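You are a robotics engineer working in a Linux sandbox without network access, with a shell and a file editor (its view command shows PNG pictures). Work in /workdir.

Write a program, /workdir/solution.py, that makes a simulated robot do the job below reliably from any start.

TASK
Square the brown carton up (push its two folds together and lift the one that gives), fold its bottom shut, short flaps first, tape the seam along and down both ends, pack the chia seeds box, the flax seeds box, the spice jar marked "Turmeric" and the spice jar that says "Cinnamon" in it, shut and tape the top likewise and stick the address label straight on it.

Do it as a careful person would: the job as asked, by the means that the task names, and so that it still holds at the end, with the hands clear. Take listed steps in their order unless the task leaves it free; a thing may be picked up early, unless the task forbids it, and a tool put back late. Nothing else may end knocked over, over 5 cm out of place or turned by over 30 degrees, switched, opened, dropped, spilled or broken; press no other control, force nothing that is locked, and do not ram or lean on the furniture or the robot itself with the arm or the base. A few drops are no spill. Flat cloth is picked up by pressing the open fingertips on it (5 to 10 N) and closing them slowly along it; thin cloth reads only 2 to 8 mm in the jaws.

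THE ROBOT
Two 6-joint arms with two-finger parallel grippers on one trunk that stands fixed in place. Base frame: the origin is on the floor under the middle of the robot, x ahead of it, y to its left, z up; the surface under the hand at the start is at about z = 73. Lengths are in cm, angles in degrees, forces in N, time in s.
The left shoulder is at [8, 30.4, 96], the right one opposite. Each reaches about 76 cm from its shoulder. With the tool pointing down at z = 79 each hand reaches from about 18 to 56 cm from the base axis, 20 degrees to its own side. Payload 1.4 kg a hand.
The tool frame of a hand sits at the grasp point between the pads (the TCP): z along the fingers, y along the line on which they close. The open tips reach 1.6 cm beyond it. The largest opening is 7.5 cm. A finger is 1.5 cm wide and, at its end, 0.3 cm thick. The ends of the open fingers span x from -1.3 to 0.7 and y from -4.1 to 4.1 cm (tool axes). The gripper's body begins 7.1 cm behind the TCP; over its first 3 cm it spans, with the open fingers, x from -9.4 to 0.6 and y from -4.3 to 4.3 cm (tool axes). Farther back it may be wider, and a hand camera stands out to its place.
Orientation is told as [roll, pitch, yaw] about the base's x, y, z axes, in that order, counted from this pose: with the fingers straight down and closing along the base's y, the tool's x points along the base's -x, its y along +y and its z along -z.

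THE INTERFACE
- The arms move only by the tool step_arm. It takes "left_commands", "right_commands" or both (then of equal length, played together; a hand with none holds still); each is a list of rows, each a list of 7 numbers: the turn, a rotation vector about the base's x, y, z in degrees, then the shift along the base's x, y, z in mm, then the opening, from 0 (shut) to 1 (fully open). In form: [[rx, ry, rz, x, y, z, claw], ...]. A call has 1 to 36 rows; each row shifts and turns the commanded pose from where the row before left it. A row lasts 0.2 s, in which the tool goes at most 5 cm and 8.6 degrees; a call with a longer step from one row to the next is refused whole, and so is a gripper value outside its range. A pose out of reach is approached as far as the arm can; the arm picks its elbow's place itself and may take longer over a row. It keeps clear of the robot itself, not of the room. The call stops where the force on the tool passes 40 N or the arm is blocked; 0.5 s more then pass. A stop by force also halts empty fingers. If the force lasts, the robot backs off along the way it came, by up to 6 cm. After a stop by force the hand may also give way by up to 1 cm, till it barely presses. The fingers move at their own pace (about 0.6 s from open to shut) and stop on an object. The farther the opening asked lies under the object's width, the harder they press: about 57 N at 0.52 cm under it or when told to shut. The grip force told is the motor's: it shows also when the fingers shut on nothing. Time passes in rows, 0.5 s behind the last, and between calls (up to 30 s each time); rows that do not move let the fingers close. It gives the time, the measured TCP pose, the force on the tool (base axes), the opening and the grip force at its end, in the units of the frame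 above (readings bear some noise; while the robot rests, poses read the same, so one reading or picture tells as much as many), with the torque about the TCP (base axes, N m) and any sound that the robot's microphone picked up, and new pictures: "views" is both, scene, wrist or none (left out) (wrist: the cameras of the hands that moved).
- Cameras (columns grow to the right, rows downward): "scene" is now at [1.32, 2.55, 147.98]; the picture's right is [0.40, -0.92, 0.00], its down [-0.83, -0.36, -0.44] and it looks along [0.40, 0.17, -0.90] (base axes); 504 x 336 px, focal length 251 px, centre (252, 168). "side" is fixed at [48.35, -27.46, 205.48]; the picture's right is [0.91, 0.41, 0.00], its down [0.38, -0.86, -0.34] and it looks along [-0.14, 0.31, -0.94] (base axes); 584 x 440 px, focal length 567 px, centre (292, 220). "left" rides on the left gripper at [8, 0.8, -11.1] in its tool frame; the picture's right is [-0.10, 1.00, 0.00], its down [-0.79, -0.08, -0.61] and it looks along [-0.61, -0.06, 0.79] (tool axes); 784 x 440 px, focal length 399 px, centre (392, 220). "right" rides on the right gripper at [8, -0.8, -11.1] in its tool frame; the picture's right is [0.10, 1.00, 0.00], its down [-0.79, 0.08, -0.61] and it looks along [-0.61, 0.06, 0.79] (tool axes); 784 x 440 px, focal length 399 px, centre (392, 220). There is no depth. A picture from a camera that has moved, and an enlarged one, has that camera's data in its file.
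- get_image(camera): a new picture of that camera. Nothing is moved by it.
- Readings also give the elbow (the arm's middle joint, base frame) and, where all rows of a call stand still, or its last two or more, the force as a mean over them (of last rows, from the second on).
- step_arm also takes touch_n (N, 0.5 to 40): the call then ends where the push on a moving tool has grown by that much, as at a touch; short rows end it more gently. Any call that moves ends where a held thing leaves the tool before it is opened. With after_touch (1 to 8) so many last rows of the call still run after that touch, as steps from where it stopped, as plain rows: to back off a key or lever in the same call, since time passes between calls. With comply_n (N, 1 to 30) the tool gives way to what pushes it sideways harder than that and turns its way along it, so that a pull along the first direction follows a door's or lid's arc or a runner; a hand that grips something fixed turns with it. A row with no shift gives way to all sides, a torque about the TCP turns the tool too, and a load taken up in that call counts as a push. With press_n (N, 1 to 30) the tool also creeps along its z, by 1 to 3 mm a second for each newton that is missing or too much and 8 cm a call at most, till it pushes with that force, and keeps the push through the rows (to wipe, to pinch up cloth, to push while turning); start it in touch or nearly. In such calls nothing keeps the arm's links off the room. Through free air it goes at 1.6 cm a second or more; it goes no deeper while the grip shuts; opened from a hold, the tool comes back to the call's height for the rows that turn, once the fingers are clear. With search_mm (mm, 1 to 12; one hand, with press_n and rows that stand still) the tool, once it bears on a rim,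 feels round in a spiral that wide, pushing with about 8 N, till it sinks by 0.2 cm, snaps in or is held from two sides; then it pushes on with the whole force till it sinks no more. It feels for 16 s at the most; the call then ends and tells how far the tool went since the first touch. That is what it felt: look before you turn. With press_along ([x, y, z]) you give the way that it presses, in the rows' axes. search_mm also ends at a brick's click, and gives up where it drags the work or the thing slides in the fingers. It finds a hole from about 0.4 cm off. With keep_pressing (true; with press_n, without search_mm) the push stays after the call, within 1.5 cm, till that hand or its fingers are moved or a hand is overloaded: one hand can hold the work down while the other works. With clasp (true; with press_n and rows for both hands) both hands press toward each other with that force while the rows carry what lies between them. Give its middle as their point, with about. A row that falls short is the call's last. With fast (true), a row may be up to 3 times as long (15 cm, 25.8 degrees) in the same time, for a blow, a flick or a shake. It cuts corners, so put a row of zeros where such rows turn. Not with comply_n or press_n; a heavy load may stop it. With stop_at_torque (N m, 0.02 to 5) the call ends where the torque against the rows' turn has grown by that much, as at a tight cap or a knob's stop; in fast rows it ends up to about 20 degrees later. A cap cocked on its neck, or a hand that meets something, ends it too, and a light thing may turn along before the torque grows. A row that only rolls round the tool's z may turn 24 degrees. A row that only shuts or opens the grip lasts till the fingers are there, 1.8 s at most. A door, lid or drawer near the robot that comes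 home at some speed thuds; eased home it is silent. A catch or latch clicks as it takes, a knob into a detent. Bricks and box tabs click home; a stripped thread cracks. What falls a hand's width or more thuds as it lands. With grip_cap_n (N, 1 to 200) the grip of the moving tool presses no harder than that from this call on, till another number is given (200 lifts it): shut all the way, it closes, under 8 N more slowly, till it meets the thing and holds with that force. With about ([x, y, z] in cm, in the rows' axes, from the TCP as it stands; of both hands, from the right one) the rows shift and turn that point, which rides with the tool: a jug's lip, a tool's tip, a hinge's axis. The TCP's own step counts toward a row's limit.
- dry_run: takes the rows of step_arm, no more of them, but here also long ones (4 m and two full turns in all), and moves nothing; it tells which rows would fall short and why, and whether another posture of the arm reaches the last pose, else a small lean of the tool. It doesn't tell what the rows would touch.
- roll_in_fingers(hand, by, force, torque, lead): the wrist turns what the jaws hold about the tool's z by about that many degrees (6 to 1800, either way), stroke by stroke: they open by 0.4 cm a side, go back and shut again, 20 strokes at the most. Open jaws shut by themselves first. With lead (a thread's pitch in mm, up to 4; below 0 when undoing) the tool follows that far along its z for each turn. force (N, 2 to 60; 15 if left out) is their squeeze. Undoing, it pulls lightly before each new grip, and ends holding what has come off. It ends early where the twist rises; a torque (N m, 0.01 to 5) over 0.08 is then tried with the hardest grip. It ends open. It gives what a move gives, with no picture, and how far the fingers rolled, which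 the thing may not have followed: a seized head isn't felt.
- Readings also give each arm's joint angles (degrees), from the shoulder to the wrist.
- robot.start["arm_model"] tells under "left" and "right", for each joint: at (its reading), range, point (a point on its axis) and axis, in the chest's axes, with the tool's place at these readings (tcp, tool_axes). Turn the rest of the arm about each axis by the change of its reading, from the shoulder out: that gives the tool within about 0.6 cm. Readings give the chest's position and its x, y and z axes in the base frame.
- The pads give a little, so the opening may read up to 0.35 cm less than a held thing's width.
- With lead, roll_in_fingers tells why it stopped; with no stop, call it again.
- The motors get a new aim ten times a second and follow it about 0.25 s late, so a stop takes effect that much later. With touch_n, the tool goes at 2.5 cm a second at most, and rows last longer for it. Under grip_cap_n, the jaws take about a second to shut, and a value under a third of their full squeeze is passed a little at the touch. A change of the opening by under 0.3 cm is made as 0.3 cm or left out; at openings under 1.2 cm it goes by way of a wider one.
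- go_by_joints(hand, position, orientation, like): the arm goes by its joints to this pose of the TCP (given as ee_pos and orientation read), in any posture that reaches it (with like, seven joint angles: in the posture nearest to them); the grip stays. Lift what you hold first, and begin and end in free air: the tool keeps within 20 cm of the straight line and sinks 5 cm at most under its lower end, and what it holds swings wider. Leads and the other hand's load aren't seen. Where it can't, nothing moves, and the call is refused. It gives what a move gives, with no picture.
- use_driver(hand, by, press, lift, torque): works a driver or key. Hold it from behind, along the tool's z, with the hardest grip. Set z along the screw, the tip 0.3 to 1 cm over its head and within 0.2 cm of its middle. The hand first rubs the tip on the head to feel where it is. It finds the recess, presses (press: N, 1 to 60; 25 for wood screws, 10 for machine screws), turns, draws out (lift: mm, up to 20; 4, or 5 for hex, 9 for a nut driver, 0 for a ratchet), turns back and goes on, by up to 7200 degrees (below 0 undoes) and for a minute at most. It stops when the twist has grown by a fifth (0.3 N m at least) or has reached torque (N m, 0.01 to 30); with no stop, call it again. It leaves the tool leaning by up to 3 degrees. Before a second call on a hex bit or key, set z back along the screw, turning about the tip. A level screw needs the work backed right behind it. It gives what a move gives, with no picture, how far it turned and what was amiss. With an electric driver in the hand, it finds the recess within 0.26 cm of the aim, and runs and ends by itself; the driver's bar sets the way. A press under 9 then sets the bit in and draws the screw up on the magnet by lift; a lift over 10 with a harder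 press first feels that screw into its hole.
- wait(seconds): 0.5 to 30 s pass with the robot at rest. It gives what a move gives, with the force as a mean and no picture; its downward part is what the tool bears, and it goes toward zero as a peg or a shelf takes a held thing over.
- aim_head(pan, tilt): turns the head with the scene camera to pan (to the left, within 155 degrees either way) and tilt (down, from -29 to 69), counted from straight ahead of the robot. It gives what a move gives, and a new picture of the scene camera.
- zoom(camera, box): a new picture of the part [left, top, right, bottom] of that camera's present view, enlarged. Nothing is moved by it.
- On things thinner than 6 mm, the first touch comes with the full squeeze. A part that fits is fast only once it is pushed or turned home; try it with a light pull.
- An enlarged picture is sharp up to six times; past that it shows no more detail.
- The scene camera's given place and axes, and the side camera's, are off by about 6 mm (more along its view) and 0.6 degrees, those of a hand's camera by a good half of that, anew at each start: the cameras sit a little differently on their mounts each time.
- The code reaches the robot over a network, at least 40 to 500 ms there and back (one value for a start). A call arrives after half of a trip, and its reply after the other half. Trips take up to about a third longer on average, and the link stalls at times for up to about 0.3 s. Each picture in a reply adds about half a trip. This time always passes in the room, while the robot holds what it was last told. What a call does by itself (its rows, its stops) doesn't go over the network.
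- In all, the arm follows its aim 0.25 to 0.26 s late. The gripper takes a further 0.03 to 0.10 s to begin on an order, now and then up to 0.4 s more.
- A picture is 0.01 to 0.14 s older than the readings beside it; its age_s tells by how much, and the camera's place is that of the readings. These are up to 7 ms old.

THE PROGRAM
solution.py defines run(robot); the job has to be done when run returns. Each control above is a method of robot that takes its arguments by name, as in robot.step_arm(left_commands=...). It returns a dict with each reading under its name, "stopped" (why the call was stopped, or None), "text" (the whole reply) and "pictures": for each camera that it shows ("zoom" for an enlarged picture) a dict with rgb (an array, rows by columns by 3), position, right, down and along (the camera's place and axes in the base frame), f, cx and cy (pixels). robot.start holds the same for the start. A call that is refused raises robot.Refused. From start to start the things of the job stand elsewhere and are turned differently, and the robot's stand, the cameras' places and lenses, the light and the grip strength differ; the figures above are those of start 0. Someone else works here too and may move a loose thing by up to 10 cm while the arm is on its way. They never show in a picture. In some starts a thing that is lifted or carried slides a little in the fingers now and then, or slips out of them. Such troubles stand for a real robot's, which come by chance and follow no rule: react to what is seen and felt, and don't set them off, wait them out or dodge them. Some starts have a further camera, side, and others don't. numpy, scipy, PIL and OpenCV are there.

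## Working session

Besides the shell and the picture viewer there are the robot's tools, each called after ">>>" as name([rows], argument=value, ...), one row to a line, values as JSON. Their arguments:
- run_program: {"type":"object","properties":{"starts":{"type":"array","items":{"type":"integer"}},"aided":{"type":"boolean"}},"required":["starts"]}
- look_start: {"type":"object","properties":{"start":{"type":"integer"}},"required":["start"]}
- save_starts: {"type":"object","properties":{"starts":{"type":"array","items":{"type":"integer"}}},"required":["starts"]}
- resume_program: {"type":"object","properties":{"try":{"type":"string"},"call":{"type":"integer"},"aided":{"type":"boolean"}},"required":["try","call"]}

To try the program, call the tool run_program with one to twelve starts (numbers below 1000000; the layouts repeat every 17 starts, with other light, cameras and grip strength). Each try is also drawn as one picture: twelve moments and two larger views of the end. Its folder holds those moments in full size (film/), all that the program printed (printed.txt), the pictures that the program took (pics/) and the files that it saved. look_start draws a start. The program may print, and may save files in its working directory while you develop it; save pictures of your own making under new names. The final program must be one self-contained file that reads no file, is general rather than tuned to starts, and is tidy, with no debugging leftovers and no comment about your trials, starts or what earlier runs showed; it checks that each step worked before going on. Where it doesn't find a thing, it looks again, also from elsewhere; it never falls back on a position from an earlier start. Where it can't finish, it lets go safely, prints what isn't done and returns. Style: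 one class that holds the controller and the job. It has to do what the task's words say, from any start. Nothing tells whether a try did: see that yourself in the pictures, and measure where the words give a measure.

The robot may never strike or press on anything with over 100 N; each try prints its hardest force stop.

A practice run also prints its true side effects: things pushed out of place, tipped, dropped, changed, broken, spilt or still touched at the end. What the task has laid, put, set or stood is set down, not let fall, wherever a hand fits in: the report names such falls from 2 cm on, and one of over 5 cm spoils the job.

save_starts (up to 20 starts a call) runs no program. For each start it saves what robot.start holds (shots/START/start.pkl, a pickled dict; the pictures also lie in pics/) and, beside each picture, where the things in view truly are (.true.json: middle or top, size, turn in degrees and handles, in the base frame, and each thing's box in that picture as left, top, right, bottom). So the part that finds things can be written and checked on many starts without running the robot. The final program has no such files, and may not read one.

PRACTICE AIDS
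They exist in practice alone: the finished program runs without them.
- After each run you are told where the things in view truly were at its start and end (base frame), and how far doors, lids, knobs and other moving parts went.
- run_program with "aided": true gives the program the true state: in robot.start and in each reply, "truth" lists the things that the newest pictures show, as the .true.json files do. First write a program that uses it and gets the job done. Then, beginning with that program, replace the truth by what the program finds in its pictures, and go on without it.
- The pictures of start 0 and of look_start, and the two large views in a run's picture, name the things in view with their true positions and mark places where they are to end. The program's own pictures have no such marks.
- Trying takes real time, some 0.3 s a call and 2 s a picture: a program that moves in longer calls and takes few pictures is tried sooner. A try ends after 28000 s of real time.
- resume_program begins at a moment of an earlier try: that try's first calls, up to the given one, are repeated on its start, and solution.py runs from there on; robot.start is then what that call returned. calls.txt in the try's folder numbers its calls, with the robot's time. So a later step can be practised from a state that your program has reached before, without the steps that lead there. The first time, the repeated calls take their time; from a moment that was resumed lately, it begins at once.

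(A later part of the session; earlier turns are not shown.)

View /workdir/view/a.png

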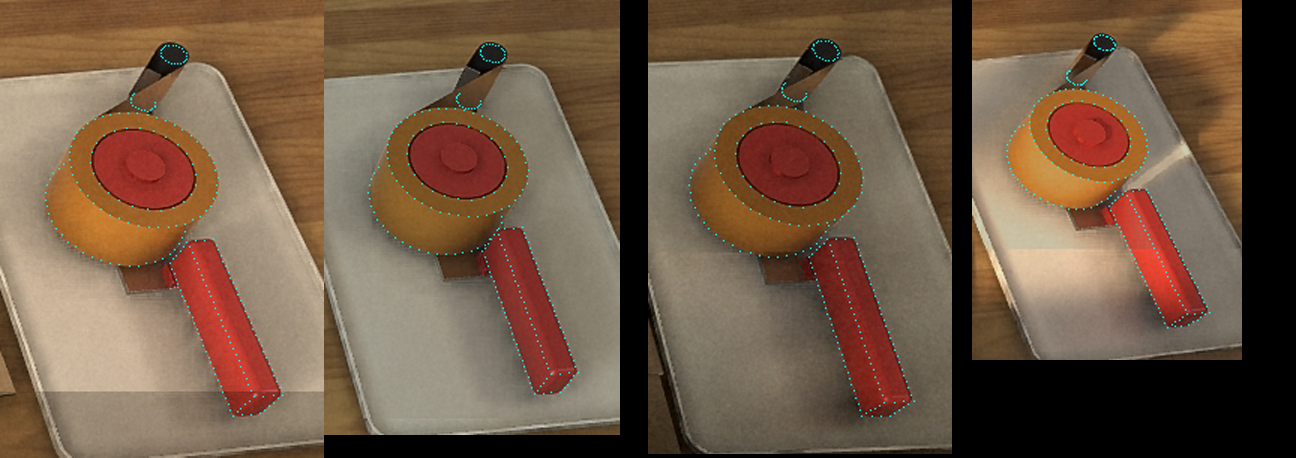

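```bash
cd /workdir && python3 - <<'E'
p='src/b_models.py'; s=open(p).read()
s=s.replace("np.array([2.5, .7, 0]), np.array([14.3, -5.25, 0])","np.array([3.7, .7, 0]), np.array([14.2, -5.22, 0])").replace("(-15.4, -3, -1.4), (-3.55, -1, 1.4)","(-15.25, -3, -1.4), (-2.4, -1, 1.4)")
s=s.replace('''def lying_carton(''','''def moving_panels(cartons):
    """The panels of a carton that passes through several states, each with one pose for each state."""
    states = [carton_panels(carton) for carton in cartons]
    return {name: (np.array([state[name][0] for state in states]), half) for name, (_, half) in states[0].items()}


def lying_carton(''')
s=s.replace('''def lying_gun_model(''','''def gun_solids(frame):
    return [box(frame, (-1.7, -4.8, -2.9), (9.2, 6.2, 2.9)), box(frame, (-15.3, -3, -1.4), (-1.7, -1, 1.4)),
            box(frame, (8, -6.3, -2.9), (15.3, 0, 2.9))]


def lying_gun_model(''')
open(p,'w').write(s)
p='src/f_survey.py'; s=open(p).read()
a=s.index("        self.solids['tape gun'] = [box("); b=s.index("    def find_thing(")
s=s[:a]+"        self.solids['tape gun'] = gun_solids(standing(*values, GUN_LEVEL))\n\n"+s[b:]
s=s.replace("        return found\n","")
s+='''
    def survey(self):
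        """Looks the table over, calibrates cameras and arms, and finds everything."""
        self.head = self.call('aim_head', pan=-5, tilt=63)['pictures']['scene']
        self.park()
        picture = self.overview()
        self.take_tone_of_wood(picture)
        self.find_flat_carton(picture)
        target = np.array([42, -18, TABLE])
        self.calibrate(picture, self.hand_views('left', target) + self.hand_views('right', target))
        picture = self.overview()
        self.find_furniture(picture)
        self.find_flat_carton(picture)
        self.find_gun(picture)
        for name in THINGS:
            self.find_thing(name, picture)
        del self.solids['unknown']

    def look(self, points, scale=3):
        """A picture of the points from the head that knows what hides them."""
        balls = [self.balls(hand, self.hand_angles(hand), self.width(hand)) for hand in SIDE]
        return dict(self.photo(points, scale), balls=tuple(np.concatenate(part) for part in zip(*balls)))

    def clear_view(self, points):
        """Takes the arms out of the head's sight of the points."""
        for hand in SIDE:
            centres, radii = self.balls(hand)
            if hidden(self.head['position'], points, [], (centres, radii + 1.5)).any():
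                self.park(hand)

    def measure_carton(self, reach=2., turned=4., skew=3., flaps=0., clear=True):
        """Corrects the carton's pose, skew and upper flaps, which may be off by so much. Returns how well they fit."""
        carton = self.carton
        points = np.concatenate([corners(panel) for panel in carton_panels(carton).values()])
        middle = points.mean(0)
        if clear:
            self.clear_view(points)
        picture = self.look(middle + (points - middle) * (1.1 + reach / 15))
        picture['solids'] = [solid for name in (*THINGS, 'tape gun') for solid in self.solids.get(name, [])]

        def changed(values):
            return dict(carton, frame=shift((*values[:2], 0)) @ turn(Z, values[2], middle) @ carton['frame'],
                        skew=carton['skew'] + values[3], upper=carton['upper'] + values[4:])

        def model(values):
            return outline(carton_panels(changed(values)).values())

        steps = np.arange(-2 * reach, 2 * reach + .1, .6)
        offsets = np.column_stack(grid(steps, steps, [0]))
        guesses = []
        for yaw in np.linspace(-2, 2, 2 * int(turned / 2) + 1) * turned:
            scores = scan(picture, model, np.r_[0, 0, yaw, np.zeros(5)], offsets)
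            guesses.append((scores.max(), np.r_[offsets[scores.argmax(), :2], yaw, np.zeros(5)]))
        guesses = [guess for _, guess in sorted(guesses, key=lambda guess: -guess[0])[:3]] + [np.zeros(8)]
        spread = np.r_[.8, .8, 3, skew, np.broadcast_to(flaps, 4)] + .01
        values, quality = fit_best([picture], model, guesses, spread, keep=2)
        self.carton = changed(values)
        return quality
'''
open(p,'w').write(s)
p='src/a_geometry.py'; s=open(p).read()
s=s.replace('''    frame, half = solid
    beyond = abs((points - frame[:3, 3]) @ frame[:3, :3]) - half
''','''    """How far points lie from a box; a moving box has a pose for each row of points."""
    frame, half = solid
    beyond = abs((points - frame[..., None, :3, 3]) @ frame[..., :3, :3]) - half
''')
s=s.replace('''def grid(*ranges):''','''def pushing(frame, force, at=TIP * Z, torque=0):
    """A waypoint at which a hand exerts a force at a point of its own."""
    return frame, np.r_[force, np.cross(frame[:3, :3] @ at, force) + torque]


def grid(*ranges):''')
open(p,'w').write(s)
p='src/c_control.py'; s=open(p).read()
s=s.replace("extent = corners(solid)\n","extent = corners(solid).reshape(-1, 3)\n")
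s=s.replace('''        if self.carton:
            solids.update(''','''        if self.carton and 'carton' not in without:
            solids.update(''')
s=s.replace('''    def choose(self, what, rating, cost=0, least=-.15):
        """The index of the best of the rated ways to do something."""
        best = int(np.argmax(np.where(rating > least, rating - cost, rating - 1000)))
        if rating[best] <= least:
            raise Trouble('found no way to ' + what)
        return best
''','''    def choose(self, what, hand, candidates, obstacles, cost=0, **options):
        """The best of many rows of poses that would do something."""
        rating = self.rate(hand, candidates, obstacles, **options)
        best = int(np.argmax(np.where(rating > -.15, rating - cost, rating - 1000)))
        if rating[best] <= -.15:
            raise Trouble('found no way to ' + what)
        return candidates[best]

    def along(self, hand, frames, opening=None):
        """An arm's balls at each of some poses."""
        return self.balls(hand, self.solve(hand, frames)[0], opening)
''')
open(p,'w').write(s)
p='src/d_capture.py'; s=open(p).read()
s=s.replace("angles = angles[margin > 8]","angles = angles[(margin > 8) & (angles[:, 1] > -35) & (angles[:, 2] < 145)]")
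s=s.replace("(17, -72, TABLE), (72, 54, TABLE + 4)","(17, -78, TABLE), (72, 58, TABLE + 4)")
open(p,'w').write(s)
E
cat > src/g_open.py <<'E'

    # ------------------------------------------------------------ squaring the carton up

    def floor_room(self, places, points):
        """How far points of something flat stay from trays and card, at each of its places (x, y, yaw)."""
        points = apply(standing(*np.moveaxis(places, -1, 0), TABLE + .5), points)
        return np.min([box_distance(points, solid).min(-1) for solid in self.solids['trays'] + self.solids['card']], 0)

    def align_carton(self):
        """Drags the flat carton to where there is room to open it, with its bottom flaps towards the robot."""
        u, v = grid(np.linspace(-1, 1, 11), np.linspace(-1, 1, 9))
        rim = np.column_stack([u * (LENGTH + WIDTH) / 2, v * (HEIGHT / 2 + FLAP), 0 * u])[np.maximum(abs(u), abs(v)) == 1]
        fingers = np.array([((LENGTH + WIDTH) / 2 + 2.2, side * 4.2, 0) for side in (1, -1)])

        def awkwardness(places):
            x, y, yaw = places.T
            room = self.floor_room(places, np.vstack([rim, fingers]))
            return (abs(x - 44) / 5 + abs(y + 20) / 8 + abs(wrap(yaw + 90)) / 8 + 3 * np.maximum(1 - room, 0)
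                    + 2 * np.maximum(self.table_edge + 12.8 - x, 0))

        places = np.column_stack(grid(np.arange(38, 52, 1.), np.arange(-32, -8, .5), np.arange(-98, -81, 4.)))
        goal = places[awkwardness(places).argmin()]
        for attempt in range(6):
            frame = self.carton['frame']
            here = np.r_[apply(frame, WIDTH / 2 * X)[:2], goal[2] + wrap(yaw_of(frame) - goal[2])]
            if np.diff(awkwardness(np.array([goal, here]))) < 1.2 + .4 * attempt:
                return
            share = np.linspace(0, 1, 13)[:, None]
            bends = np.column_stack(grid(np.arange(-6, 7, 1.5), np.arange(-6, 7, 1.5), [-20, 0, 20]))[:, None]
            ways = here + (goal - here) * share + bends * np.sin(np.pi * share)**.5
            room = np.minimum(self.floor_room(ways[:, 1:-1], rim), 1.5).mean(1)
            self.drag_carton(ways[np.argmax(room - np.linalg.norm(bends[:, 0] * (1, 1, .2), axis=1) / 40)])
            self.clear_view(apply(standing(*goal), rim))
            self.find_flat_carton(self.look(apply(standing(*goal), rim * 1.5)))
        raise Trouble('could not lay the carton straight')

    def drag_carton(self, places):
        """Slides the flat carton's middle through places (x, y, yaw) under two fingertips."""
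        hand, force = 'right', 10
        frames = standing(*places.T, TABLE + 2 * BOARD)
        frames = np.concatenate([shift(4 * Z) @ frames[:1], frames, shift(4 * Z) @ frames[-1:]])
        roll, lean = grid(np.arange(0, 360, 15), [-12, 0, 12])
        grips = turn(Z, roll) @ tool(np.outer(sin(lean), X) - np.outer(cos(lean), Z), X, np.zeros(3))
        way = self.choose('drag the carton', hand, frames @ grips[:, None], self.obstacles(['carton']), abs(lean) / 40,
                          opening=FULL_OPENING, tips=4)
        self.travel(hand, way[0], FULL_OPENING)
        heading = np.gradient(way[1:-1, :3, 3], axis=0)
        heading /= np.linalg.norm(heading, axis=1, keepdims=True) + .1
        self.move(hand, way[1], pushing(way[1], -force * Z), step=1, hold=0)
        self.move(hand, *(pushing(frame, force * (.2 * ahead - Z)) for frame, ahead in zip(way[2:-1], heading[1:])),
                  pushing(way[-2], -force * Z), way[-2], way[-1], step=1.2)
        self.carton = lying_carton(*apply(frames[-1], -WIDTH / 2 * X)[:2], places[-1, 2], 2)

    def fold_tip(self, carton, angle):
        """Where fingertips touch the lying carton's right wall, just under its upper fold, at a skew."""
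        below = np.interp(angle, (36, 110), (.25, 1.5))
        return apply(carton['frame'], (LENGTH / 2 + .8 + WIDTH * cos(angle), WIDTH * (sin(angle) - .5) - BOARD - below, 0))

    def pin_poses(self, tips, lean):
        """Rows of poses in which the left fingertips come down on the lying carton's lowest flap from the robot's side."""
        e, up, near = self.carton['frame'][:3, :3].T
        slant, side = grid([-.2, -.05, .1, .25, .4], [-1, 1])
        along = np.outer(slant, e) - sin(lean) * near - cos(lean) * up
        return tool(along[:, None], np.outer(side, e)[:, None], np.array(tips)), abs(slant - .25) + .2 * side

    def fold_poses(self, tips):
        """Rows of poses in which the open right fingers push the lying carton's fold."""
        e, up, near = self.carton['frame'][:3, :3].T
        slant = np.array([-.3, -.15, .05, .2, .35])
        return tool((np.outer(slant, e) - up)[:, None], -e, np.array(tips)), 2 * abs(slant - .05)

    def start_opening(self):
        """Holds the left fold's lower layer and pushes the right fold towards it, lifting it as it gives."""
        e, up, near = self.carton['frame'][:3, :3].T
        strip = apply(self.carton['frame'], (0, -WIDTH / 2 - BOARD, HEIGHT / 2 + FLAP))
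        angles = (2, 6, 10, 15, 20, 28, 35, 42)
        tips = [self.fold_tip(self.carton, angle) for angle in angles]
        behind = tips[0] + .7 * e - .1 * up
        around = self.obstacles(['carton', 'table', 'trays'])
        ways, cost = self.pin_poses([strip + 4 * up, strip], 18)
        above, pin = self.choose('hold the flat carton', 'left', ways, around, cost, opening=0, other=())
        ways, cost = self.fold_poses([behind + 5 * up, behind, *tips, self.fold_tip(self.carton, 20) + 2 * e])
        way = self.choose('push the fold', 'right', ways, around, cost, opening=FULL_OPENING, other=self.along('left', pin, 0))
        self.travel('right', way[0], FULL_OPENING, hold=0)
        self.travel('left', above, 0, hold=0)
        pin = self.feel_for_strip(pin, near)
        self.follow({'left': [pushing(pin, -12 * up)], 'right': [way[1]]}, step=1, hold=2)
        self.move('right', *(pushing(frame, -6 * e) for frame in way[2:-1]), step=.5, hold=8)
        self.move('right', pushing(way[-3], -3 * e), way[-1], shift(5 * up) @ way[-1], step=1)
        self.move('left', pin, shift(2 * near + 2 * up) @ pin, step=1)
        self.carton['skew'] = 18

    def feel_for_strip(self, edge, outwards):
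        """Steps the left fingertips off the upper layer on to the narrow strip of the lower one that stands out."""
        def level_at(offset):
            frame = shift(offset * outwards) @ edge
            self.move('left', shift(1.8 * Z) @ self.aim['left'][0] if levels else shift(2 * Z) @ frame, shift(1.8 * Z) @ frame,
                      shift(.6 * Z) @ frame, pushing(shift(.3 * Z) @ frame, -2 * Z), step=.5, hold=2)
            return self.fingertip('left')[2]

        levels = []
        for offset in np.r_[-1.2, np.arange(-.5, 1.2, .17)]:
            levels.append(level_at(offset))
            self.note('probe', offset, (self.fingertip('left') - apply(edge, TIP * Z)) @ outwards, levels[-1] - TABLE)
            if levels[-1] < levels[0] - .28:
                return self.aim['left'][0]
        raise Trouble('did not feel the edge of the flat carton')

    def overbend(self):
        """Pushes the half open carton well past square, as its creases spring back."""
        carton = self.carton
        e, up, near = carton['frame'][:3, :3].T
        goods = [solid for name in THINGS for solid in self.solids[name]]
        for slide in np.arange(0, 9, .5):
            bent = carton_panels(dict(carton, frame=shift(slide * e) @ carton['frame'], skew=135))
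            points = np.concatenate([np.linspace(*edge, 15) for edge in outline(bent.values())[0]])
            if min(box_distance(points, solid).min() for solid in goods) > 1.2:
                break
        angles = np.linspace(carton['skew'], 132, 12)
        slides = np.interp(angles, (max(60, angles[0]), 115), (0, slide))[:, None] * e
        spot = apply(carton['frame'], (1, -WIDTH / 2, HEIGHT / 2 + FLAP - .9))
        around = self.obstacles(['carton', 'table', 'trays'])
        ways, cost = self.pin_poses([spot + 3.5 * near + 2.5 * up, spot + up, *(spot + slides)], 40)
        pin = self.choose('hold the carton down', 'left', ways, around, cost, opening=0, other=())
        tips = [self.fold_tip(carton, angle) for angle in angles] + slides
        back = [self.fold_tip(carton, angle) + slides[-1] for angle in (115, 100, 85, 70)]
        ways, cost = self.fold_poses([tips[0] + 2.5 * e + 4 * up, tips[0] + 2.5 * e, *tips, *back, back[-1] + 5 * up])
        way = self.choose('push the fold', 'right', ways, around, cost, opening=FULL_OPENING, other=self.along('left', pin[-1], 0))
        self.travel('left', pin[0], 0, hold=0)
        self.travel('right', way[0], FULL_OPENING, hold=0)
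        self.follow({'left': [pin[1], pin[2], pushing(pin[2], -12 * up)], 'right': [way[1]] * 3}, step=1)
        drag = 3.5 * np.minimum(np.linalg.norm(np.diff(slides, axis=0, prepend=0), axis=1) * 3, 1)
        self.follow({'left': [pushing(frame, pull * e - 12 * up) for frame, pull in zip(pin[2:], drag)],
                     'right': [pushing(frame, -3 * e) for frame in way[2:-5]]}, step=1)
        self.call('wait', seconds=8)
        self.move('right', *way[-5:], step=1.5)
        self.move('left', pin[-1], shift(slides[-1]) @ pin[0], step=1)
        self.carton = dict(carton, frame=shift(slides[-1]) @ carton['frame'], skew=88)
E
cat > src/h_carry.py <<'E'

    # ------------------------------------------------------------ moving the carton between two fingertips

    def carry_carton(self, frames, axle, squeeze=6., bias=0.):
        """Takes the carton through poses with a fingertip on each end wall, so that it is free to swing about them.

        axle is their middle in the carton's frame; bias sets them off in opposite senses to keep an open tube square.
        """
        frames = np.concatenate([frames[:1], frames[:1], frames, frames[-1:], frames[-1:]])
        gaps = np.r_[3.5, 2.2, np.full(len(frames) - 4, .25), 2.2, 3.5]
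        lifts = np.r_[4, np.zeros(len(frames) - 2), 4]
        panels = moving_panels([dict(self.carton, frame=frame) for frame in frames])
        obstacles = self.obstacles(['carton']) + list(panels.values())
        yaws = np.unwrap(yaw_of(frames), period=360)
        lean, slant, roll, lag = grid([25, 38, 50, 62], [-.2, .15, .5], np.arange(0, 360, 30), [0, .4])
        ways, other = {}, ()
        for hand in ('left', 'right'):
            end = -SIDE[hand]
            points = axle + np.outer(end * (LENGTH / 2 + BOARD + gaps), X) + end * bias * Y
            tips = (frames[:, :3, :3] @ points[..., None])[..., 0] + frames[:, :3, 3] + np.outer(lifts, Z)
            along = np.column_stack([-end * sin(lean), slant, -cos(lean)])
            grips = tool(along, -Y, np.zeros(3)) @ turn(Z, roll)
            headings = yaws - np.outer(lag, yaws - yaws[np.abs(wrap(yaws + 90)).argmin()])
            cost = abs(lean - 38) / 40 + abs(slant - .15) + abs(sin(roll)) / 3 + lag / 2
            ways[hand] = self.choose('take hold of the carton', hand, shift(tips) @ turn(Z, headings) @ grips[:, None],
                                     obstacles, cost, opening=0, tips=6, other=other)
            other = self.along(hand, ways[hand], 0)
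        for hand, way in ways.items():
            self.travel(hand, way[0], 0, hold=0)
        pushes = {hand: [pushing(pose, SIDE[hand] * squeeze * frame[:3, 0]) for pose, frame in zip(way[2:-2], frames[2:-2])]
                  for hand, way in ways.items()}
        self.follow({hand: way[1:3] for hand, way in ways.items()}, step=.8)
        self.follow({hand: way[:1] for hand, way in pushes.items()}, hold=2)
        self.follow(pushes, step=1.2, hold=2)
        self.carton = dict(self.carton, frame=frames[-1])
        self.follow({hand: way[-3:] for hand, way in ways.items()}, step=1)

    def resting(self, frame, x, y):
        """The carton's pose, moved so that it rests on the table with its middle over x, y."""
        points = np.concatenate([corners(panel) for panel in carton_panels(dict(self.carton, frame=frame)).values()])
        return shift((x - frame[0, 3], y - frame[1, 3], TABLE - points[:, 2].min())) @ frame

    def tumble_carton(self, place, **options):
        """Tips the carton a quarter turn away from the robot and sets it down at a place (x, y)."""
        start = self.carton['frame']
        panels = np.concatenate([corners(panel) for panel in carton_panels(self.carton).values()])
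        ahead = np.cross(Z, start[:3, 0])
        reach, height = ((panels - start[:3, 3]) @ ahead).max(), start[2, 3] - TABLE
        level = turn(Z, wrap(-90 - yaw_of(start))) @ start
        x, y = place
        pivots = [min(start[0, 3] + reach, 55)] * 6 + [x - height] * 5
        tilts = [0, 10, 20, 30, 40, 50, 50, 60, 70, 80, 90]
        frames = [shift(-.3 * Z * (tilt > 0)) @ self.resting(turn(Y, tilt) @ level, pivot - reach * cos(tilt) + height * sin(tilt), y)
                  for pivot, tilt in zip(pivots, tilts)]
        frames = [start, shift(.5 * Z) @ start, shift(.5 * Z) @ frames[0], *frames[1:6],
                  shift(1.8 * Z) @ frames[5], shift(1.8 * Z) @ frames[6], *frames[6:]]
        self.carry_carton(np.array(frames), -3.5 * ahead @ start[:3, :3], **options)
        self.carton['frame'] = shift(.3 * Z) @ frames[-1]
E
cat >> dev/wrap.py <<'E'
    def note(s, *a): print('  ', *[('%.2f' % x if isinstance(x, float) else x) for x in a])
    def mine(s, tag='', q=0):
        c = s.carton; f = c['frame']
        print(f"  {tag} q={q:.2f} at {f[:3,3]} yaw {yaw_of(f):.1f} skew {c['skew']:.0f} up {c['upper'].round()}", end=' '); s.tell()
    def choose(s, what, hand, candidates, obstacles, cost=0, **options):
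        rating = s.rate(hand, candidates, obstacles, **options); best = int(np.argmax(np.where(rating > -.15, rating - cost, rating - 1000)))
        if s.verbose or rating[best] < .3:
            a, m = s.solve(hand, candidates[best]); c = candidates[best][len(m) // 2]
            print(f'  choose {what} {hand}: {rating[best]:.2f} ok {(rating>0).sum()}/{len(rating)} margin {m.min():.0f}@{m.argmin()} room {s.clearance(hand, a, obstacles, **options).min():.1f}@{s.clearance(hand, a, obstacles, **options).argmin()} z={c[:3,2]} x={c[:3,0]}')
        if rating[best] <= -.15: raise Trouble('found no way to ' + what)
        return candidates[best]
    def snap(s, scale=3):
        s.photo(s.carton['frame'][None, :3, 3], scale)
E
cat > dev/t1.py <<'E'
def run(robot):
    b = Dev(robot); b.verbose = True
    b.survey(); b.mark('survey'); b.mine('flat')
    b.align_carton(); b.mark('aligned'); b.mine('flat')
    b.start_opening(); b.mine('started', b.measure_carton(skew=8)); b.mark('started')
    b.overbend(); b.mine('bent', b.measure_carton(skew=8)); b.mark('square')
    b.tumble_carton((max(39, b.table_edge + 9), -15), bias=.5); b.mine('stood', b.measure_carton(skew=5, flaps=4)); b.mark('stood')
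E
cat > tools/mock3.py <<'E'
"""runs a dev function against a robot that only follows its commands; vision is replaced by the stored overview"""
import sys; sys.path.insert(0,'/workdir')
from S import *
class M:
    def __init__(s,start):
        s.st=pickle.load(open(f'/workdir/shots/{start}/start.pkl','rb')); s.t=0
        s.P={h:(np.array(s.st[h+'_ee_pos']),Rotation.from_euler('xyz',s.st[h+'_orientation'],degrees=True).as_matrix()@DOWN) for h in SIDE}; s.w={'left':7.49,'right':7.49}; s.start=s.rep()
    def rep(s):
        p=s.st['pictures']; r={'stopped':None,'text':'','truth':[],'clock':s.t,'pictures':dict(p,zoom=p['scene'])}
        for h,(p,R) in s.P.items(): r.update({h+'_ee_pos':p,h+'_orientation':Rotation.from_matrix(R@DOWN).as_euler('xyz',degrees=True),h+'_contact_force':[0,0,0],h+'_ft_torque':[0,0,0],h+'_gripper_width':s.w[h]})
        return r
    def step_arm(s,**k):
        for h in s.P:
            rows=k.get(h+'_commands',[]); assert len(rows)<=36
            for r in rows:
                assert np.linalg.norm(r[:3])<8.6 and np.linalg.norm(r[3:6])<50
                p,R=s.P[h]; s.P[h]=(p+np.array(r[3:6])/10,Rotation.from_rotvec(r[:3],degrees=True).as_matrix()@R); s.w[h]=7.49*r[6]
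        s.t+=.8+.2*max(len(k.get(h+'_commands',[])) for h in SIDE); return s.rep()
    def __getattr__(s,n): return lambda **k:s.rep()
class Mock(Dev):
    def __init__(s,start):
        super().__init__(M(start)); s.s=start
        f=f'/tmp/mock{start}.pkl'
        if not os.path.exists(f):
            o=latest(start,'overview'); s.head=o; s.park(); s.take_tone_of_wood(o); s.find_furniture(o); super().find_flat_carton(o); super().find_gun(o)
            for n in THINGS: super().find_thing(n,o)
            del s.solids['unknown']; d={k:v for k,v in s.__dict__.items() if k in('solids','things','carton','wood','table_edge')}; d['head']=dict(o,rgb=o['rgb'][:9,:9],fields={}); pickle.dump(d,open(f,'wb'))
        else: s.park()
        s.__dict__.update(pickle.load(open(f,'rb')))
    def survey(s): pass
    def mark(s,tag): pass
    def mine(s,*a): pass
    def tell(s,*a,**k): pass
    def note(s,*a): pass
    def snap(s,*a): pass
    def look(s,*a,**k): return {}
    def find_flat_carton(s,p): pass
    def find_gun(s,p): pass
    def find_thing(s,*a): pass
    def measure_carton(s,*a,**k): s.park(); return 1
    def feel_for_strip(s,e,o): s.move('left',e); return e
if os.path.exists('/workdir/dev/mockmore.py'): exec(open('/workdir/dev/mockmore.py').read())
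if __name__=='__main__':
    src=open(sys.argv[1]).read().replace('Dev(robot)','robot').replace('b.verbose = True','b.verbose = VERB'); VERB=len(sys.argv)==3; exec(src)
    for st in map(int,sys.argv[2:]):
        b=Mock(st); t=time.time()
        try: run(b); print(st,'mock ok t=%.0f cpu=%.0f'%(b.robot.t,time.time()-t))
        except Trouble as e: print(st,'TROUBLE',e,[f.name for f in traceback.extract_tb(sys.exc_info()[2])[2:]])
E
python3 tools/mock3.py dev/t1.py 3 && python3 tools/mock3.py dev/t1.py 0 1 2 4 5 6 7 8 9 10 11 12 13
```

```text
  choose drag the carton right: 1.00 ok 45/72 margin 37@0 room 2.7@13 z=[ 0.  0. -1.] x=[ 0.03 -1.    0.  ]
  choose hold the flat carton left: 1.00 ok 4/10 margin 58@0 room 5.8@1 z=[ 0.3  -0.24 -0.92] x=[ 0.07  0.97 -0.23]
  choose push the fold right: 1.00 ok 3/5 margin 33@9 room 1.5@1 z=[-0.   -0.2  -0.98] x=[-0.    0.98 -0.2 ]
  choose hold the carton down left: -0.05 ok 0/10 margin 2@12 room -0.1@0 z=[ 0.64  0.05 -0.77] x=[-0.03  1.    0.04]
  choose push the fold right: 1.00 ok 5/5 margin 14@13 room 2.2@1 z=[-0.   -0.05 -1.  ] x=[-0.    1.   -0.05]
  choose take hold of the carton left: 1.00 ok 40/288 margin 23@10 room 1.4@16 z=[ 0.15 -0.61 -0.78] x=[-0.99 -0.09 -0.12]
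  choose take hold of the carton right: 1.00 ok 68/288 margin 25@10 room 1.4@4 z=[ 0.15  0.61 -0.78] x=[-0.49  0.73  0.47]
3 mock ok t=152 cpu=2
  choose push the fold right: 0.28 ok 2/5 margin 3@13 room 0.9@1 z=[-0.    0.15 -0.99] x=[-0.    0.99  0.15]
0 mock ok t=160 cpu=2
1 mock ok t=155 cpu=2
2 mock ok t=155 cpu=2
4 mock ok t=156 cpu=2
  choose hold the carton down left: -0.32 ok 0/10 margin 54@0 room -0.4@0 z=[ 0.6  -0.37 -0.71] x=[ 0.24  0.93 -0.28]
5 TROUBLE found no way to hold the carton down ['overbend', 'choose']
  choose hold the carton down left: -0.05 ok 0/10 margin 18@12 room -0.1@0 z=[ 0.64  0.05 -0.77] x=[-0.03  1.    0.04]
6 mock ok t=152 cpu=2
  choose hold the carton down left: -0.05 ok 0/10 margin 22@2 room -0.1@0 z=[ 0.64  0.05 -0.77] x=[-0.03  1.    0.04]
7 mock ok t=157 cpu=2
  choose hold the carton down left: -0.32 ok 0/10 margin 42@12 room -0.4@0 z=[ 0.6  -0.37 -0.71] x=[ 0.24  0.93 -0.28]
8 TROUBLE found no way to hold the carton down ['overbend', 'choose']
  choose hold the carton down left: -0.32 ok 0/10 margin 54@0 room -0.4@0 z=[ 0.6  -0.37 -0.71] x=[ 0.24  0.93 -0.28]
9 TROUBLE found no way to hold the carton down ['overbend', 'choose']
  choose hold the carton down left: -0.32 ok 0/10 margin 54@0 room -0.4@0 z=[ 0.6  -0.37 -0.71] x=[ 0.24  0.93 -0.28]
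10 TROUBLE found no way to hold the carton down ['overbend', 'choose']
11 mock ok t=157 cpu=2
12 mock ok t=160 cpu=3
13 mock ok t=160 cpu=1
```

```bash
cd /workdir && python3 - <<'E'
p='src/g_open.py'; s=open(p).read()
s=s.replace("abs(x - 44) / 5","abs(x - 47) / 3").replace("np.arange(38, 52, 1.)","np.arange(42, 53, 1.)")
s=s.replace("def pin_poses(self, tips, lean):","def pin_poses(self, tips, leans):")
s=s.replace("""        slant, side = grid([-.2, -.05, .1, .25, .4], [-1, 1])
        along = np.outer(slant, e) - sin(lean) * near - cos(lean) * up
        return tool(along[:, None], np.outer(side, e)[:, None], np.array(tips)), abs(slant - .25) + .2 * side
""","""        slant, lean = grid([-.2, -.05, .1, .25, .4], leans)
        along = np.outer(slant, e) - np.outer(sin(lean), near) - np.outer(cos(lean), up)
        return tool(along[:, None], -e, np.array(tips)), abs(slant - .25) + abs(lean - leans[0]) / 15
""")
s=s.replace("strip], 18)","strip], [18])").replace("*(spot + slides)], 40)","*(spot + slides)], [40, 36, 32])")
open(p,'w').write(s)
E
python3 tools/mock3.py dev/t1.py 0 1 2 3 4 5 6 7 8 9 10 11 12 13 && ./build dev/t1.py
```

```text
  choose push the fold right: 0.27 ok 2/5 margin 3@13 room 1.0@1 z=[-0.    0.15 -0.99] x=[-0.    0.99  0.15]
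0 mock ok t=161 cpu=1
1 mock ok t=157 cpu=2
2 mock ok t=159 cpu=2
3 mock ok t=155 cpu=3
4 mock ok t=159 cpu=1
5 mock ok t=155 cpu=2
6 mock ok t=153 cpu=2
7 mock ok t=160 cpu=2
  choose hold the carton down left: 0.23 ok 4/15 margin 3@12 room 1.6@2 z=[ 0.62 -0.24 -0.74] x=[ 0.16  0.97 -0.19]
8 mock ok t=158 cpu=2
9 mock ok t=152 cpu=2
10 mock ok t=155 cpu=2
11 mock ok t=157 cpu=1
12 mock ok t=156 cpu=1
13 mock ok t=156 cpu=1
```

>>> run_program(starts=[3,6,5], aided=true)

```text
start 3: the program ran to its end; ended at 352 s after 96 calls; force stops 0; side effects: none; picture: runs/051_start3/film.png
truly, at the start (base frame, cm): brown carton middle [47.2, -14.4, 73.2], turned -86.0 degrees; chia seeds box middle [43.1, 16.8, 77.2], turned -76.0 degrees; brown carton inside top [43.0, -14.6, 79.8], turned -86.0 degrees; flax seeds box middle [45.0, 6.3, 77.2], turned -85.0 degrees; spice jar middle [34.7, 15.1, 77.0], turned -70.0 degrees; spice jar middle [36.6, 4.7, 77.0], turned -88.0 degrees; address label middle [53.9, 13.5, 81.0], turned -80.0 degrees; lid middle [34.7, 15.1, 79.9], turned -70.0 degrees; lid middle [36.6, 4.7, 79.9], turned -88.0 degrees; brown carton left bottom flap middle [39.3, -12.3, 73.8], turned to 0.0 degrees (shut 90.0, open 0.0); brown carton front bottom flap middle [39.1, -14.9, 73.2], turned to 0.0 degrees (shut 90.0, open 0.0); parcel parts tray middle [47.9, 12.4, 73.4], turned -80.0 degrees; brown carton left wall middle [47.1, -11.9, 73.8], turned to 2.0 degrees (shut 90.0, open 0.0); brown carton back bottom flap middle [39.9, -27.8, 74.0], turned to 0.0 degrees (shut 90.0, open 0.0); label feeder middle [57.7, 14.1, 77.2], turned -80.0 degrees; brown carton back wall middle [48.0, -27.3, 74.0], turned to 178.0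 degrees (shut 90.0, open 0.0)
truly, at the end (base frame, cm): brown carton middle [35.0, -17.2, 84.4], turned -56.0 degrees; chia seeds box middle [43.1, 16.8, 77.2], turned -76.0 degrees; brown carton inside top [40.5, -13.4, 88.6], turned -56.0 degrees; flax seeds box middle [45.0, 6.3, 77.2], turned -85.0 degrees; spice jar middle [34.7, 15.1, 77.0], turned -70.0 degrees; spice jar middle [36.6, 4.7, 77.0], turned -88.0 degrees; address label middle [53.9, 13.5, 81.0], turned -80.0 degrees; brown carton left bottom flap middle [36.4, -8.2, 92.1], turned to 0.4 degrees (shut 90.0, open 0.0); brown carton right bottom flap middle [46.6, -23.4, 92.1], turned to -0.0 degrees (shut 90.0, open 0.0); brown carton left wall middle [36.4, -8.2, 84.4], turned to 66.9 degrees (shut 90.0, open 0.0); brown carton right wall middle [46.6, -23.4, 84.4], turned to 66.9 degrees (shut 90.0, open 0.0); brown carton front bottom flap middle [35.0, -17.2, 92.5], turned to 0.0 degrees (shut 90.0, open 0.0); lid middle [36.6, 4.7, 79.9], turned -88.0 degrees; brown carton back bottom flap middle [48.0, -14.5, 92.5], turned to 0.0 degrees (shut 90.0, open 0.0); brown carton left top flap middle [36.4, -8.2, 76.7], turned to 0.0 degrees (shut 90.0, open 0.0); brown carton right top flap middle [46.6, -23.4, 76.7], turned to -0.0 degrees (shut 90.0, open 0.0)
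truly, parts that move: brown carton left bottom flap turns from 90 (shut) to 0 (open) degrees: 0 at the start, 0 to 0.5 on the way, 0.4 at the end; brown carton front bottom flap turns from 90 (shut) to 0 (open) degrees: 0 at the start, -0.1 to 0.2 on the way, 0 at the end; brown carton left wall turns from 90 (shut) to 0 (open) degrees: 2 at the start, 2 to 130.6 on the way, 66.9 at the end; brown carton back bottom flap turns from 90 (shut) to 0 (open) degrees: 0 at the start, 0 to 0 on the way, 0 at the end; brown carton back wall turns from 90 (shut) to 0 (open) degrees: 178 at the start, 49.4 to 178 on the way, 113.1 at the end; brown carton left top flap turns from 90 (shut) to 0 (open) degrees: 0 at the start, 0 to 0 on the way, 0 at the end; brown carton front top flap turns from 90 (shut) to 0 (open) degrees: 0 at the start, 0 to 0.1 on the way, 0.1 at the end; brown carton right bottom flap turns from 90 (shut) to 0 (open) degrees: -0 at the start, -0 to -0 on the way, -0 at the end
[34] survey t=97 real=101 cpu=12
  flat q=0.00 at [ 47.87 -14.03  79.85] yaw -86.2 skew 2 up [0. 0. 0. 0.] [35]  C=[47.2, -14.4, 73.2] yaw -86.0 tilt 0
  choose drag the carton right: 1.00 ok 43/72 margin 31@0 room 2.7@13 z=[ 0.  0. -1.] x=[ 0.03 -1.    0.  ]
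  choose drag the carton right: 1.00 ok 43/72 margin 31@0 room 2.7@13 z=[ 0.  0. -1.] x=[ 0.03 -1.    0.  ]
  choose drag the carton right: 1.00 ok 43/72 margin 32@0 room 2.7@13 z=[ 0.  0. -1.] x=[ 0.03 -1.    0.  ]
  choose drag the carton right: 1.00 ok 43/72 margin 32@0 room 2.7@13 z=[ 0.  0. -1.] x=[ 0.03 -1.    0.  ]
[55] aligned t=197 real=186 cpu=16
  flat q=0.00 at [ 47.4  -13.34  79.85] yaw -87.2 skew 2 up [0. 0. 0. 0.] [56]  C=[46.8, -13.7, 73.2] yaw -88.0 tilt 0
  choose hold the flat carton left: 1.00 ok 3/5 margin 50@0 room 4.8@1 z=[ 0.31 -0.23 -0.92] x=[ 0.03  0.97 -0.23]
  choose push the fold right: 0.89 ok 2/5 margin 29@9 room 1.1@1 z=[ 0.01 -0.2  -0.98] x=[-0.05  0.98 -0.2 ]
   probe -1.20 -1.19 0.65
   probe -0.50 -0.69 0.65
   probe -0.33 -0.42 0.66
   probe -0.16 -0.39 0.63
   probe 0.01 0.05 0.05
  started q=0.37 at [ 47.31 -12.55  79.85] yaw -85.5 skew 17 up [-0.  0.  0.  0.] [73]  C=[46.8, -13.0, 73.2] yaw -86.0 tilt 0
[73] started t=259 real=251 cpu=18
  choose hold the carton down left: 1.00 ok 9/15 margin 47@0 room 2.9@0 z=[ 0.64 -0.19 -0.74] x=[ 0.08  0.98 -0.19]
  choose push the fold right: 1.00 ok 4/5 margin 12@18 room 2.1@1 z=[ 0.   -0.05 -1.  ] x=[-0.08  1.   -0.05]
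  bent q=0.38 at [ 47.64 -13.01  79.85] yaw -83.6 skew 85 up [-0.  0. -0.  0.] [86]  C=[47.1, -13.4, 73.2] yaw -84.0 tilt 0
[86] square t=314 real=311 cpu=20
  choose take hold of the carton left: 1.00 ok 42/288 margin 30@10 room 1.7@16 z=[ 0.15 -0.61 -0.78] x=[-0.99 -0.09 -0.12]
  choose take hold of the carton right: 0.90 ok 59/288 margin 13@10 room 1.1@4 z=[ 0.15  0.76 -0.64] x=[-0.99  0.11 -0.1 ]
  stood q=0.13 at [ 42.76 -15.01  84.3 ] yaw -94.7 skew 86 up [-0.  0. -0. -0.] [96]  C=[35.0, -17.2, 84.4] yaw -56.0 tilt 90 rightW=67
[96] stood t=349 real=353 cpu=22

start 6: the program crashed; ended at 212 s after 65 calls; force stops 0; side effects: none; picture: runs/051_start6/film.png
truly, at the start (base frame, cm): brown carton middle [44.8, -28.2, 73.2], turned 29.0 degrees; chia seeds box middle [45.8, 25.5, 77.2], turned -154.0 degrees; brown carton inside top [46.8, -31.9, 79.8], turned 29.0 degrees; flax seeds box middle [35.9, 21.4, 77.2], turned -163.0 degrees; spice jar middle [42.4, 33.2, 77.0], turned -148.0 degrees; spice jar middle [32.7, 29.3, 77.0], turned -166.0 degrees; address label middle [44.8, 14.1, 81.0], turned -158.0 degrees; brown carton left top flap middle [38.9, -22.6, 73.8], turned to 0.0 degrees (shut 90.0, open 0.0); brown carton front top flap middle [40.9, -21.0, 73.2], turned to 0.0 degrees (shut 90.0, open 0.0); lid middle [32.7, 29.3, 79.9], turned -166.0 degrees; lid middle [42.4, 33.2, 79.9], turned -148.0 degrees; brown carton left wall middle [42.6, -29.4, 73.8], turned to 2.0 degrees (shut 90.0, open 0.0); brown carton back top flap middle [52.3, -14.8, 74.0], turned to 0.0 degrees (shut 90.0, open 0.0); brown carton right top flap middle [54.7, -13.9, 73.4], turned to -0.0 degrees (shut 90.0, open 0.0); label feeder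 middle [46.3, 10.6, 77.2], turned -158.0 degrees; brown carton back wall middle [56.2, -21.9, 74.0], turned to 178.0 degrees (shut 90.0, open 0.0)
truly, at the end (base frame, cm): brown carton middle [42.7, -14.3, 73.2], turned -42.0 degrees; chia seeds box middle [45.8, 25.5, 77.2], turned -154.0 degrees; brown carton inside top [39.9, -17.4, 79.8], turned -42.0 degrees; flax seeds box middle [35.9, 21.4, 77.2], turned -163.0 degrees; spice jar middle [42.4, 33.2, 77.0], turned -148.0 degrees; spice jar middle [32.7, 29.3, 77.0], turned -166.0 degrees; address label middle [44.8, 14.1, 81.0], turned -158.0 degrees; lid middle [32.7, 29.3, 79.9], turned -166.0 degrees; red tape gun middle [44.4, -56.9, 76.4], turned -8.0 degrees; parcel fittings tray middle [44.5, -57.4, 73.4], turned -98.0 degrees; lid middle [42.4, 33.2, 79.9], turned -148.0 degrees; brown carton back bottom flap middle [47.0, -29.0, 74.0], turned to 0.0 degrees (shut 90.0, open 0.0)
truly, parts that move: brown carton left top flap turns from 90 (shut) to 0 (open) degrees: 0 at the start, 0 to 0 on the way, 0 at the end; brown carton front top flap turns from 90 (shut) to 0 (open) degrees: 0 at the start, 0 to 0.1 on the way, 0.1 at the end; brown carton left wall turns from 90 (shut) to 0 (open) degrees: 2 at the start, 2 to 2 on the way, 2 at the end; brown carton back top flap turns from 90 (shut) to 0 (open) degrees: 0 at the start, 0 to 0 on the way, 0 at the end; brown carton right top flap turns from 90 (shut) to 0 (open) degrees: -0 at the start, -0 to -0 on the way, -0 at the end; brown carton back wall turns from 90 (shut) to 0 (open) degrees: 178 at the start, 178 to 178 on the way, 178 at the end; brown carton left bottom flap turns from 90 (shut) to 0 (open) degrees: 0 at the start,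 0 to 0 on the way, 0 at the end; brown carton front bottom flap turns from 90 (shut) to 0 (open) degrees: 0 at the start, 0 to 0 on the way, 0 at the end
[34] survey t=89 real=94 cpu=12
  flat q=0.00 at [ 44.38 -28.06  79.85] yaw 28.9 skew 2 up [0. 0. 0. 0.] [35]  C=[44.8, -28.2, 73.2] yaw 29.0 tilt 0
  choose drag the carton right: 1.00 ok 15/72 margin 19@13 room 2.7@8 z=[ 0.  0. -1.] x=[-0.86  0.51  0.  ]
  choose drag the carton right: 1.00 ok 17/72 margin 19@13 room 2.7@7 z=[ 0.  0. -1.] x=[-0.82  0.58  0.  ]
  choose drag the carton right: 1.00 ok 18/72 margin 19@13 room 2.7@7 z=[ 0.  0. -1.] x=[-0.77  0.64  0.  ]
  choose drag the carton right: 1.00 ok 21/72 margin 19@13 room 2.7@6 z=[ 0.  0. -1.] x=[-0.69  0.73  0.  ]
  choose drag the carton right: 1.00 ok 28/72 margin 19@13 room 2.7@2 z=[ 0.  0. -1.] x=[-0.52  0.85  0.  ]
  choose drag the carton right: 1.00 ok 31/72 margin 19@13 room 2.7@1 z=[ 0.  0. -1.] x=[-0.46  0.89  0.  ]
Traceback (most recent call last):
  File "solution.py", line 1365, in run
    b.align_carton(); b.mark('aligned'); b.mine('flat')
    ~~~~~~~~~~~~~~^^
  File "solution.py", line 1142, in align_carton
    raise Trouble('could not lay the carton straight')
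<run_path>.Trouble: could not lay the carton straight

start 5: the program crashed; ended at 120 s after 40 calls; force stops 0; side effects: none; picture: runs/051_start5/film.png
truly, at the start (base frame, cm): brown carton middle [34.4, -13.4, 73.2], turned -92.0 degrees; chia seeds box middle [36.9, 15.4, 77.2], turned -87.0 degrees; brown carton inside top [30.2, -13.3, 79.8], turned -92.0 degrees; flax seeds box middle [36.7, 4.7, 77.2], turned -96.0 degrees; spice jar middle [28.4, 15.4, 77.0], turned -81.0 degrees; spice jar middle [28.2, 4.9, 77.0], turned -99.0 degrees; address label middle [46.9, 10.1, 81.0], turned -91.0 degrees; lid middle [28.4, 15.4, 79.9], turned -81.0 degrees; lid middle [28.2, 4.9, 79.9], turned -99.0 degrees; brown carton left wall middle [34.5, -10.9, 73.8], turned to 2.0 degrees (shut 90.0, open 0.0); brown carton left bottom flap middle [26.7, -10.7, 73.8], turned to 0.0 degrees (shut 90.0, open 0.0); brown carton front bottom flap middle [26.3, -13.2, 73.2], turned to 0.0 degrees (shut 90.0, open 0.0); brown carton left top flap middle [42.2, -11.1, 73.8], turned to 0.0 degrees (shut 90.0, open 0.0); parcel parts tray middle [40.8, 10.2, 73.4], turned -91.0 degrees; brown carton front top flap middle [42.5, -13.6, 73.2], turned to 0.0 degrees (shut 90.0, open 0.0); brown carton back wall middle [34.1, -26.4, 74.0], turned to 178.0 degrees (shut 90.0, open 0.0)
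truly, at the end (base frame, cm): brown carton middle [45.0, -12.9, 73.2], turned -78.0 degrees; chia seeds box middle [36.9, 15.4, 77.2], turned -87.0 degrees; brown carton inside top [40.8, -13.8, 79.8], turned -78.0 degrees; flax seeds box middle [36.7, 4.7, 77.2], turned -96.0 degrees; spice jar middle [28.4, 15.4, 77.0], turned -81.0 degrees; spice jar middle [28.2, 4.9, 77.0], turned -99.0 degrees; address label middle [46.9, 10.1, 81.0], turned -91.0 degrees; red tape gun middle [39.3, -48.0, 76.4], turned -3.0 degrees; parcel fittings tray middle [39.4, -48.6, 73.4], turned -93.0 degrees; brown carton back bottom flap middle [39.7, -27.3, 74.0], turned to 0.0 degrees (shut 90.0, open 0.0)
truly, parts that move: brown carton left wall turns from 90 (shut) to 0 (open) degrees: 2 at the start, 2 to 2 on the way, 2 at the end; brown carton left bottom flap turns from 90 (shut) to 0 (open) degrees: 0 at the start, 0 to 0 on the way, 0 at the end; brown carton front bottom flap turns from 90 (shut) to 0 (open) degrees: 0 at the start, 0 to 0 on the way, 0 at the end; brown carton left top flap turns from 90 (shut) to 0 (open) degrees: 0 at the start, 0 to 0 on the way, 0 at the end; brown carton front top flap turns from 90 (shut) to 0 (open) degrees: 0 at the start, 0 to 0.1 on the way, 0.1 at the end; brown carton back wall turns from 90 (shut) to 0 (open) degrees: 178 at the start, 178 to 178 on the way, 178 at the end; brown carton back bottom flap turns from 90 (shut) to 0 (open) degrees: 0 at the start, 0 to 0 on the way, 0 at the end; brown carton back top flap turns from 90 (shut) to 0 (open) degrees: 0 at the start, 0 to 0 on the way, 0 at the end
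[34] survey t=89 real=96 cpu=12
  flat q=0.00 at [ 34.05 -13.24  79.85] yaw -91.5 skew 2 up [0. 0. 0. 0.] [35]  rightW=2
  choose drag the carton right: 1.00 ok 48/72 margin 42@14 room 2.7@1 z=[ 0.  0. -1.] x=[-0.01 -1.    0.  ]
  choose drag the carton right: -15.60 ok 0/72 margin -124@0 room -4.5@2 z=[ 0.14  0.15 -0.98] x=[0.67 0.71 0.21]
Traceback (most recent call last):
  File "solution.py", line 1365, in run
    b.align_carton(); b.mark('aligned'); b.mine('flat')
    ~~~~~~~~~~~~~~^^
  File "solution.py", line 1139, in align_carton
    self.drag_carton(ways[np.argmax(room - np.linalg.norm(bends[:, 0] * (1, 1, .2), axis=1) / 40)])
    ~~~~~~~~~~~~~~~~^^^^^^^^^^^^^^^^^^^^^^^^^^^^^^^^^^^^^^^^^^^^^^^^^^^^^^^^^^^^^^^^^^^^^^^^^^^^^^^
  File "solution.py", line 1151, in drag_carton
    way = self.choose('drag the carton', hand, frames @ grips[:, None], self.obstacles(['carton']), abs(lean) / 40,
  File "solution.py", line 1357, in choose
    if rating[best] <= -.15: raise Trouble('found no way to ' + what)
                             ^^^^^^^^^^^^^^^^^^^^^^^^^^^^^^^^^^^^^^^^
<run_path>.Trouble: found no way to drag the carton
```

```bash
cd /workdir
ls runs/051_start3 runs/051_start3/film; sed -n 86,97p runs/051_start3/calls.txt | cut -c1-200
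```

```text
runs/051_start3:
calls.txt
film
film.png
pics
printed.txt
solution.py
st_0034_survey.pkl
st_0055_aligned.pkl
st_0073_started.pkl
st_0086_square.pkl
st_0096_stood.pkl

runs/051_start3/film:
00_0s.png
01_19s.png
02_48s.png
03_68s.png
04_92s.png
05_124s.png
06_146s.png
07_197s.png
08_225s.png
09_261s.png
10_316s.png
11_352s.png
86 316.5 s get_image
87 322.7 s step_arm
88 324.3 s step_arm
89 328.3 s step_arm
90 331.1 s step_arm
91 332.9 s step_arm
92 339.7 s step_arm
93 346.3 s step_arm
94 349.3 s step_arm
95 349.6 s zoom
96 351.4 s get_image
```

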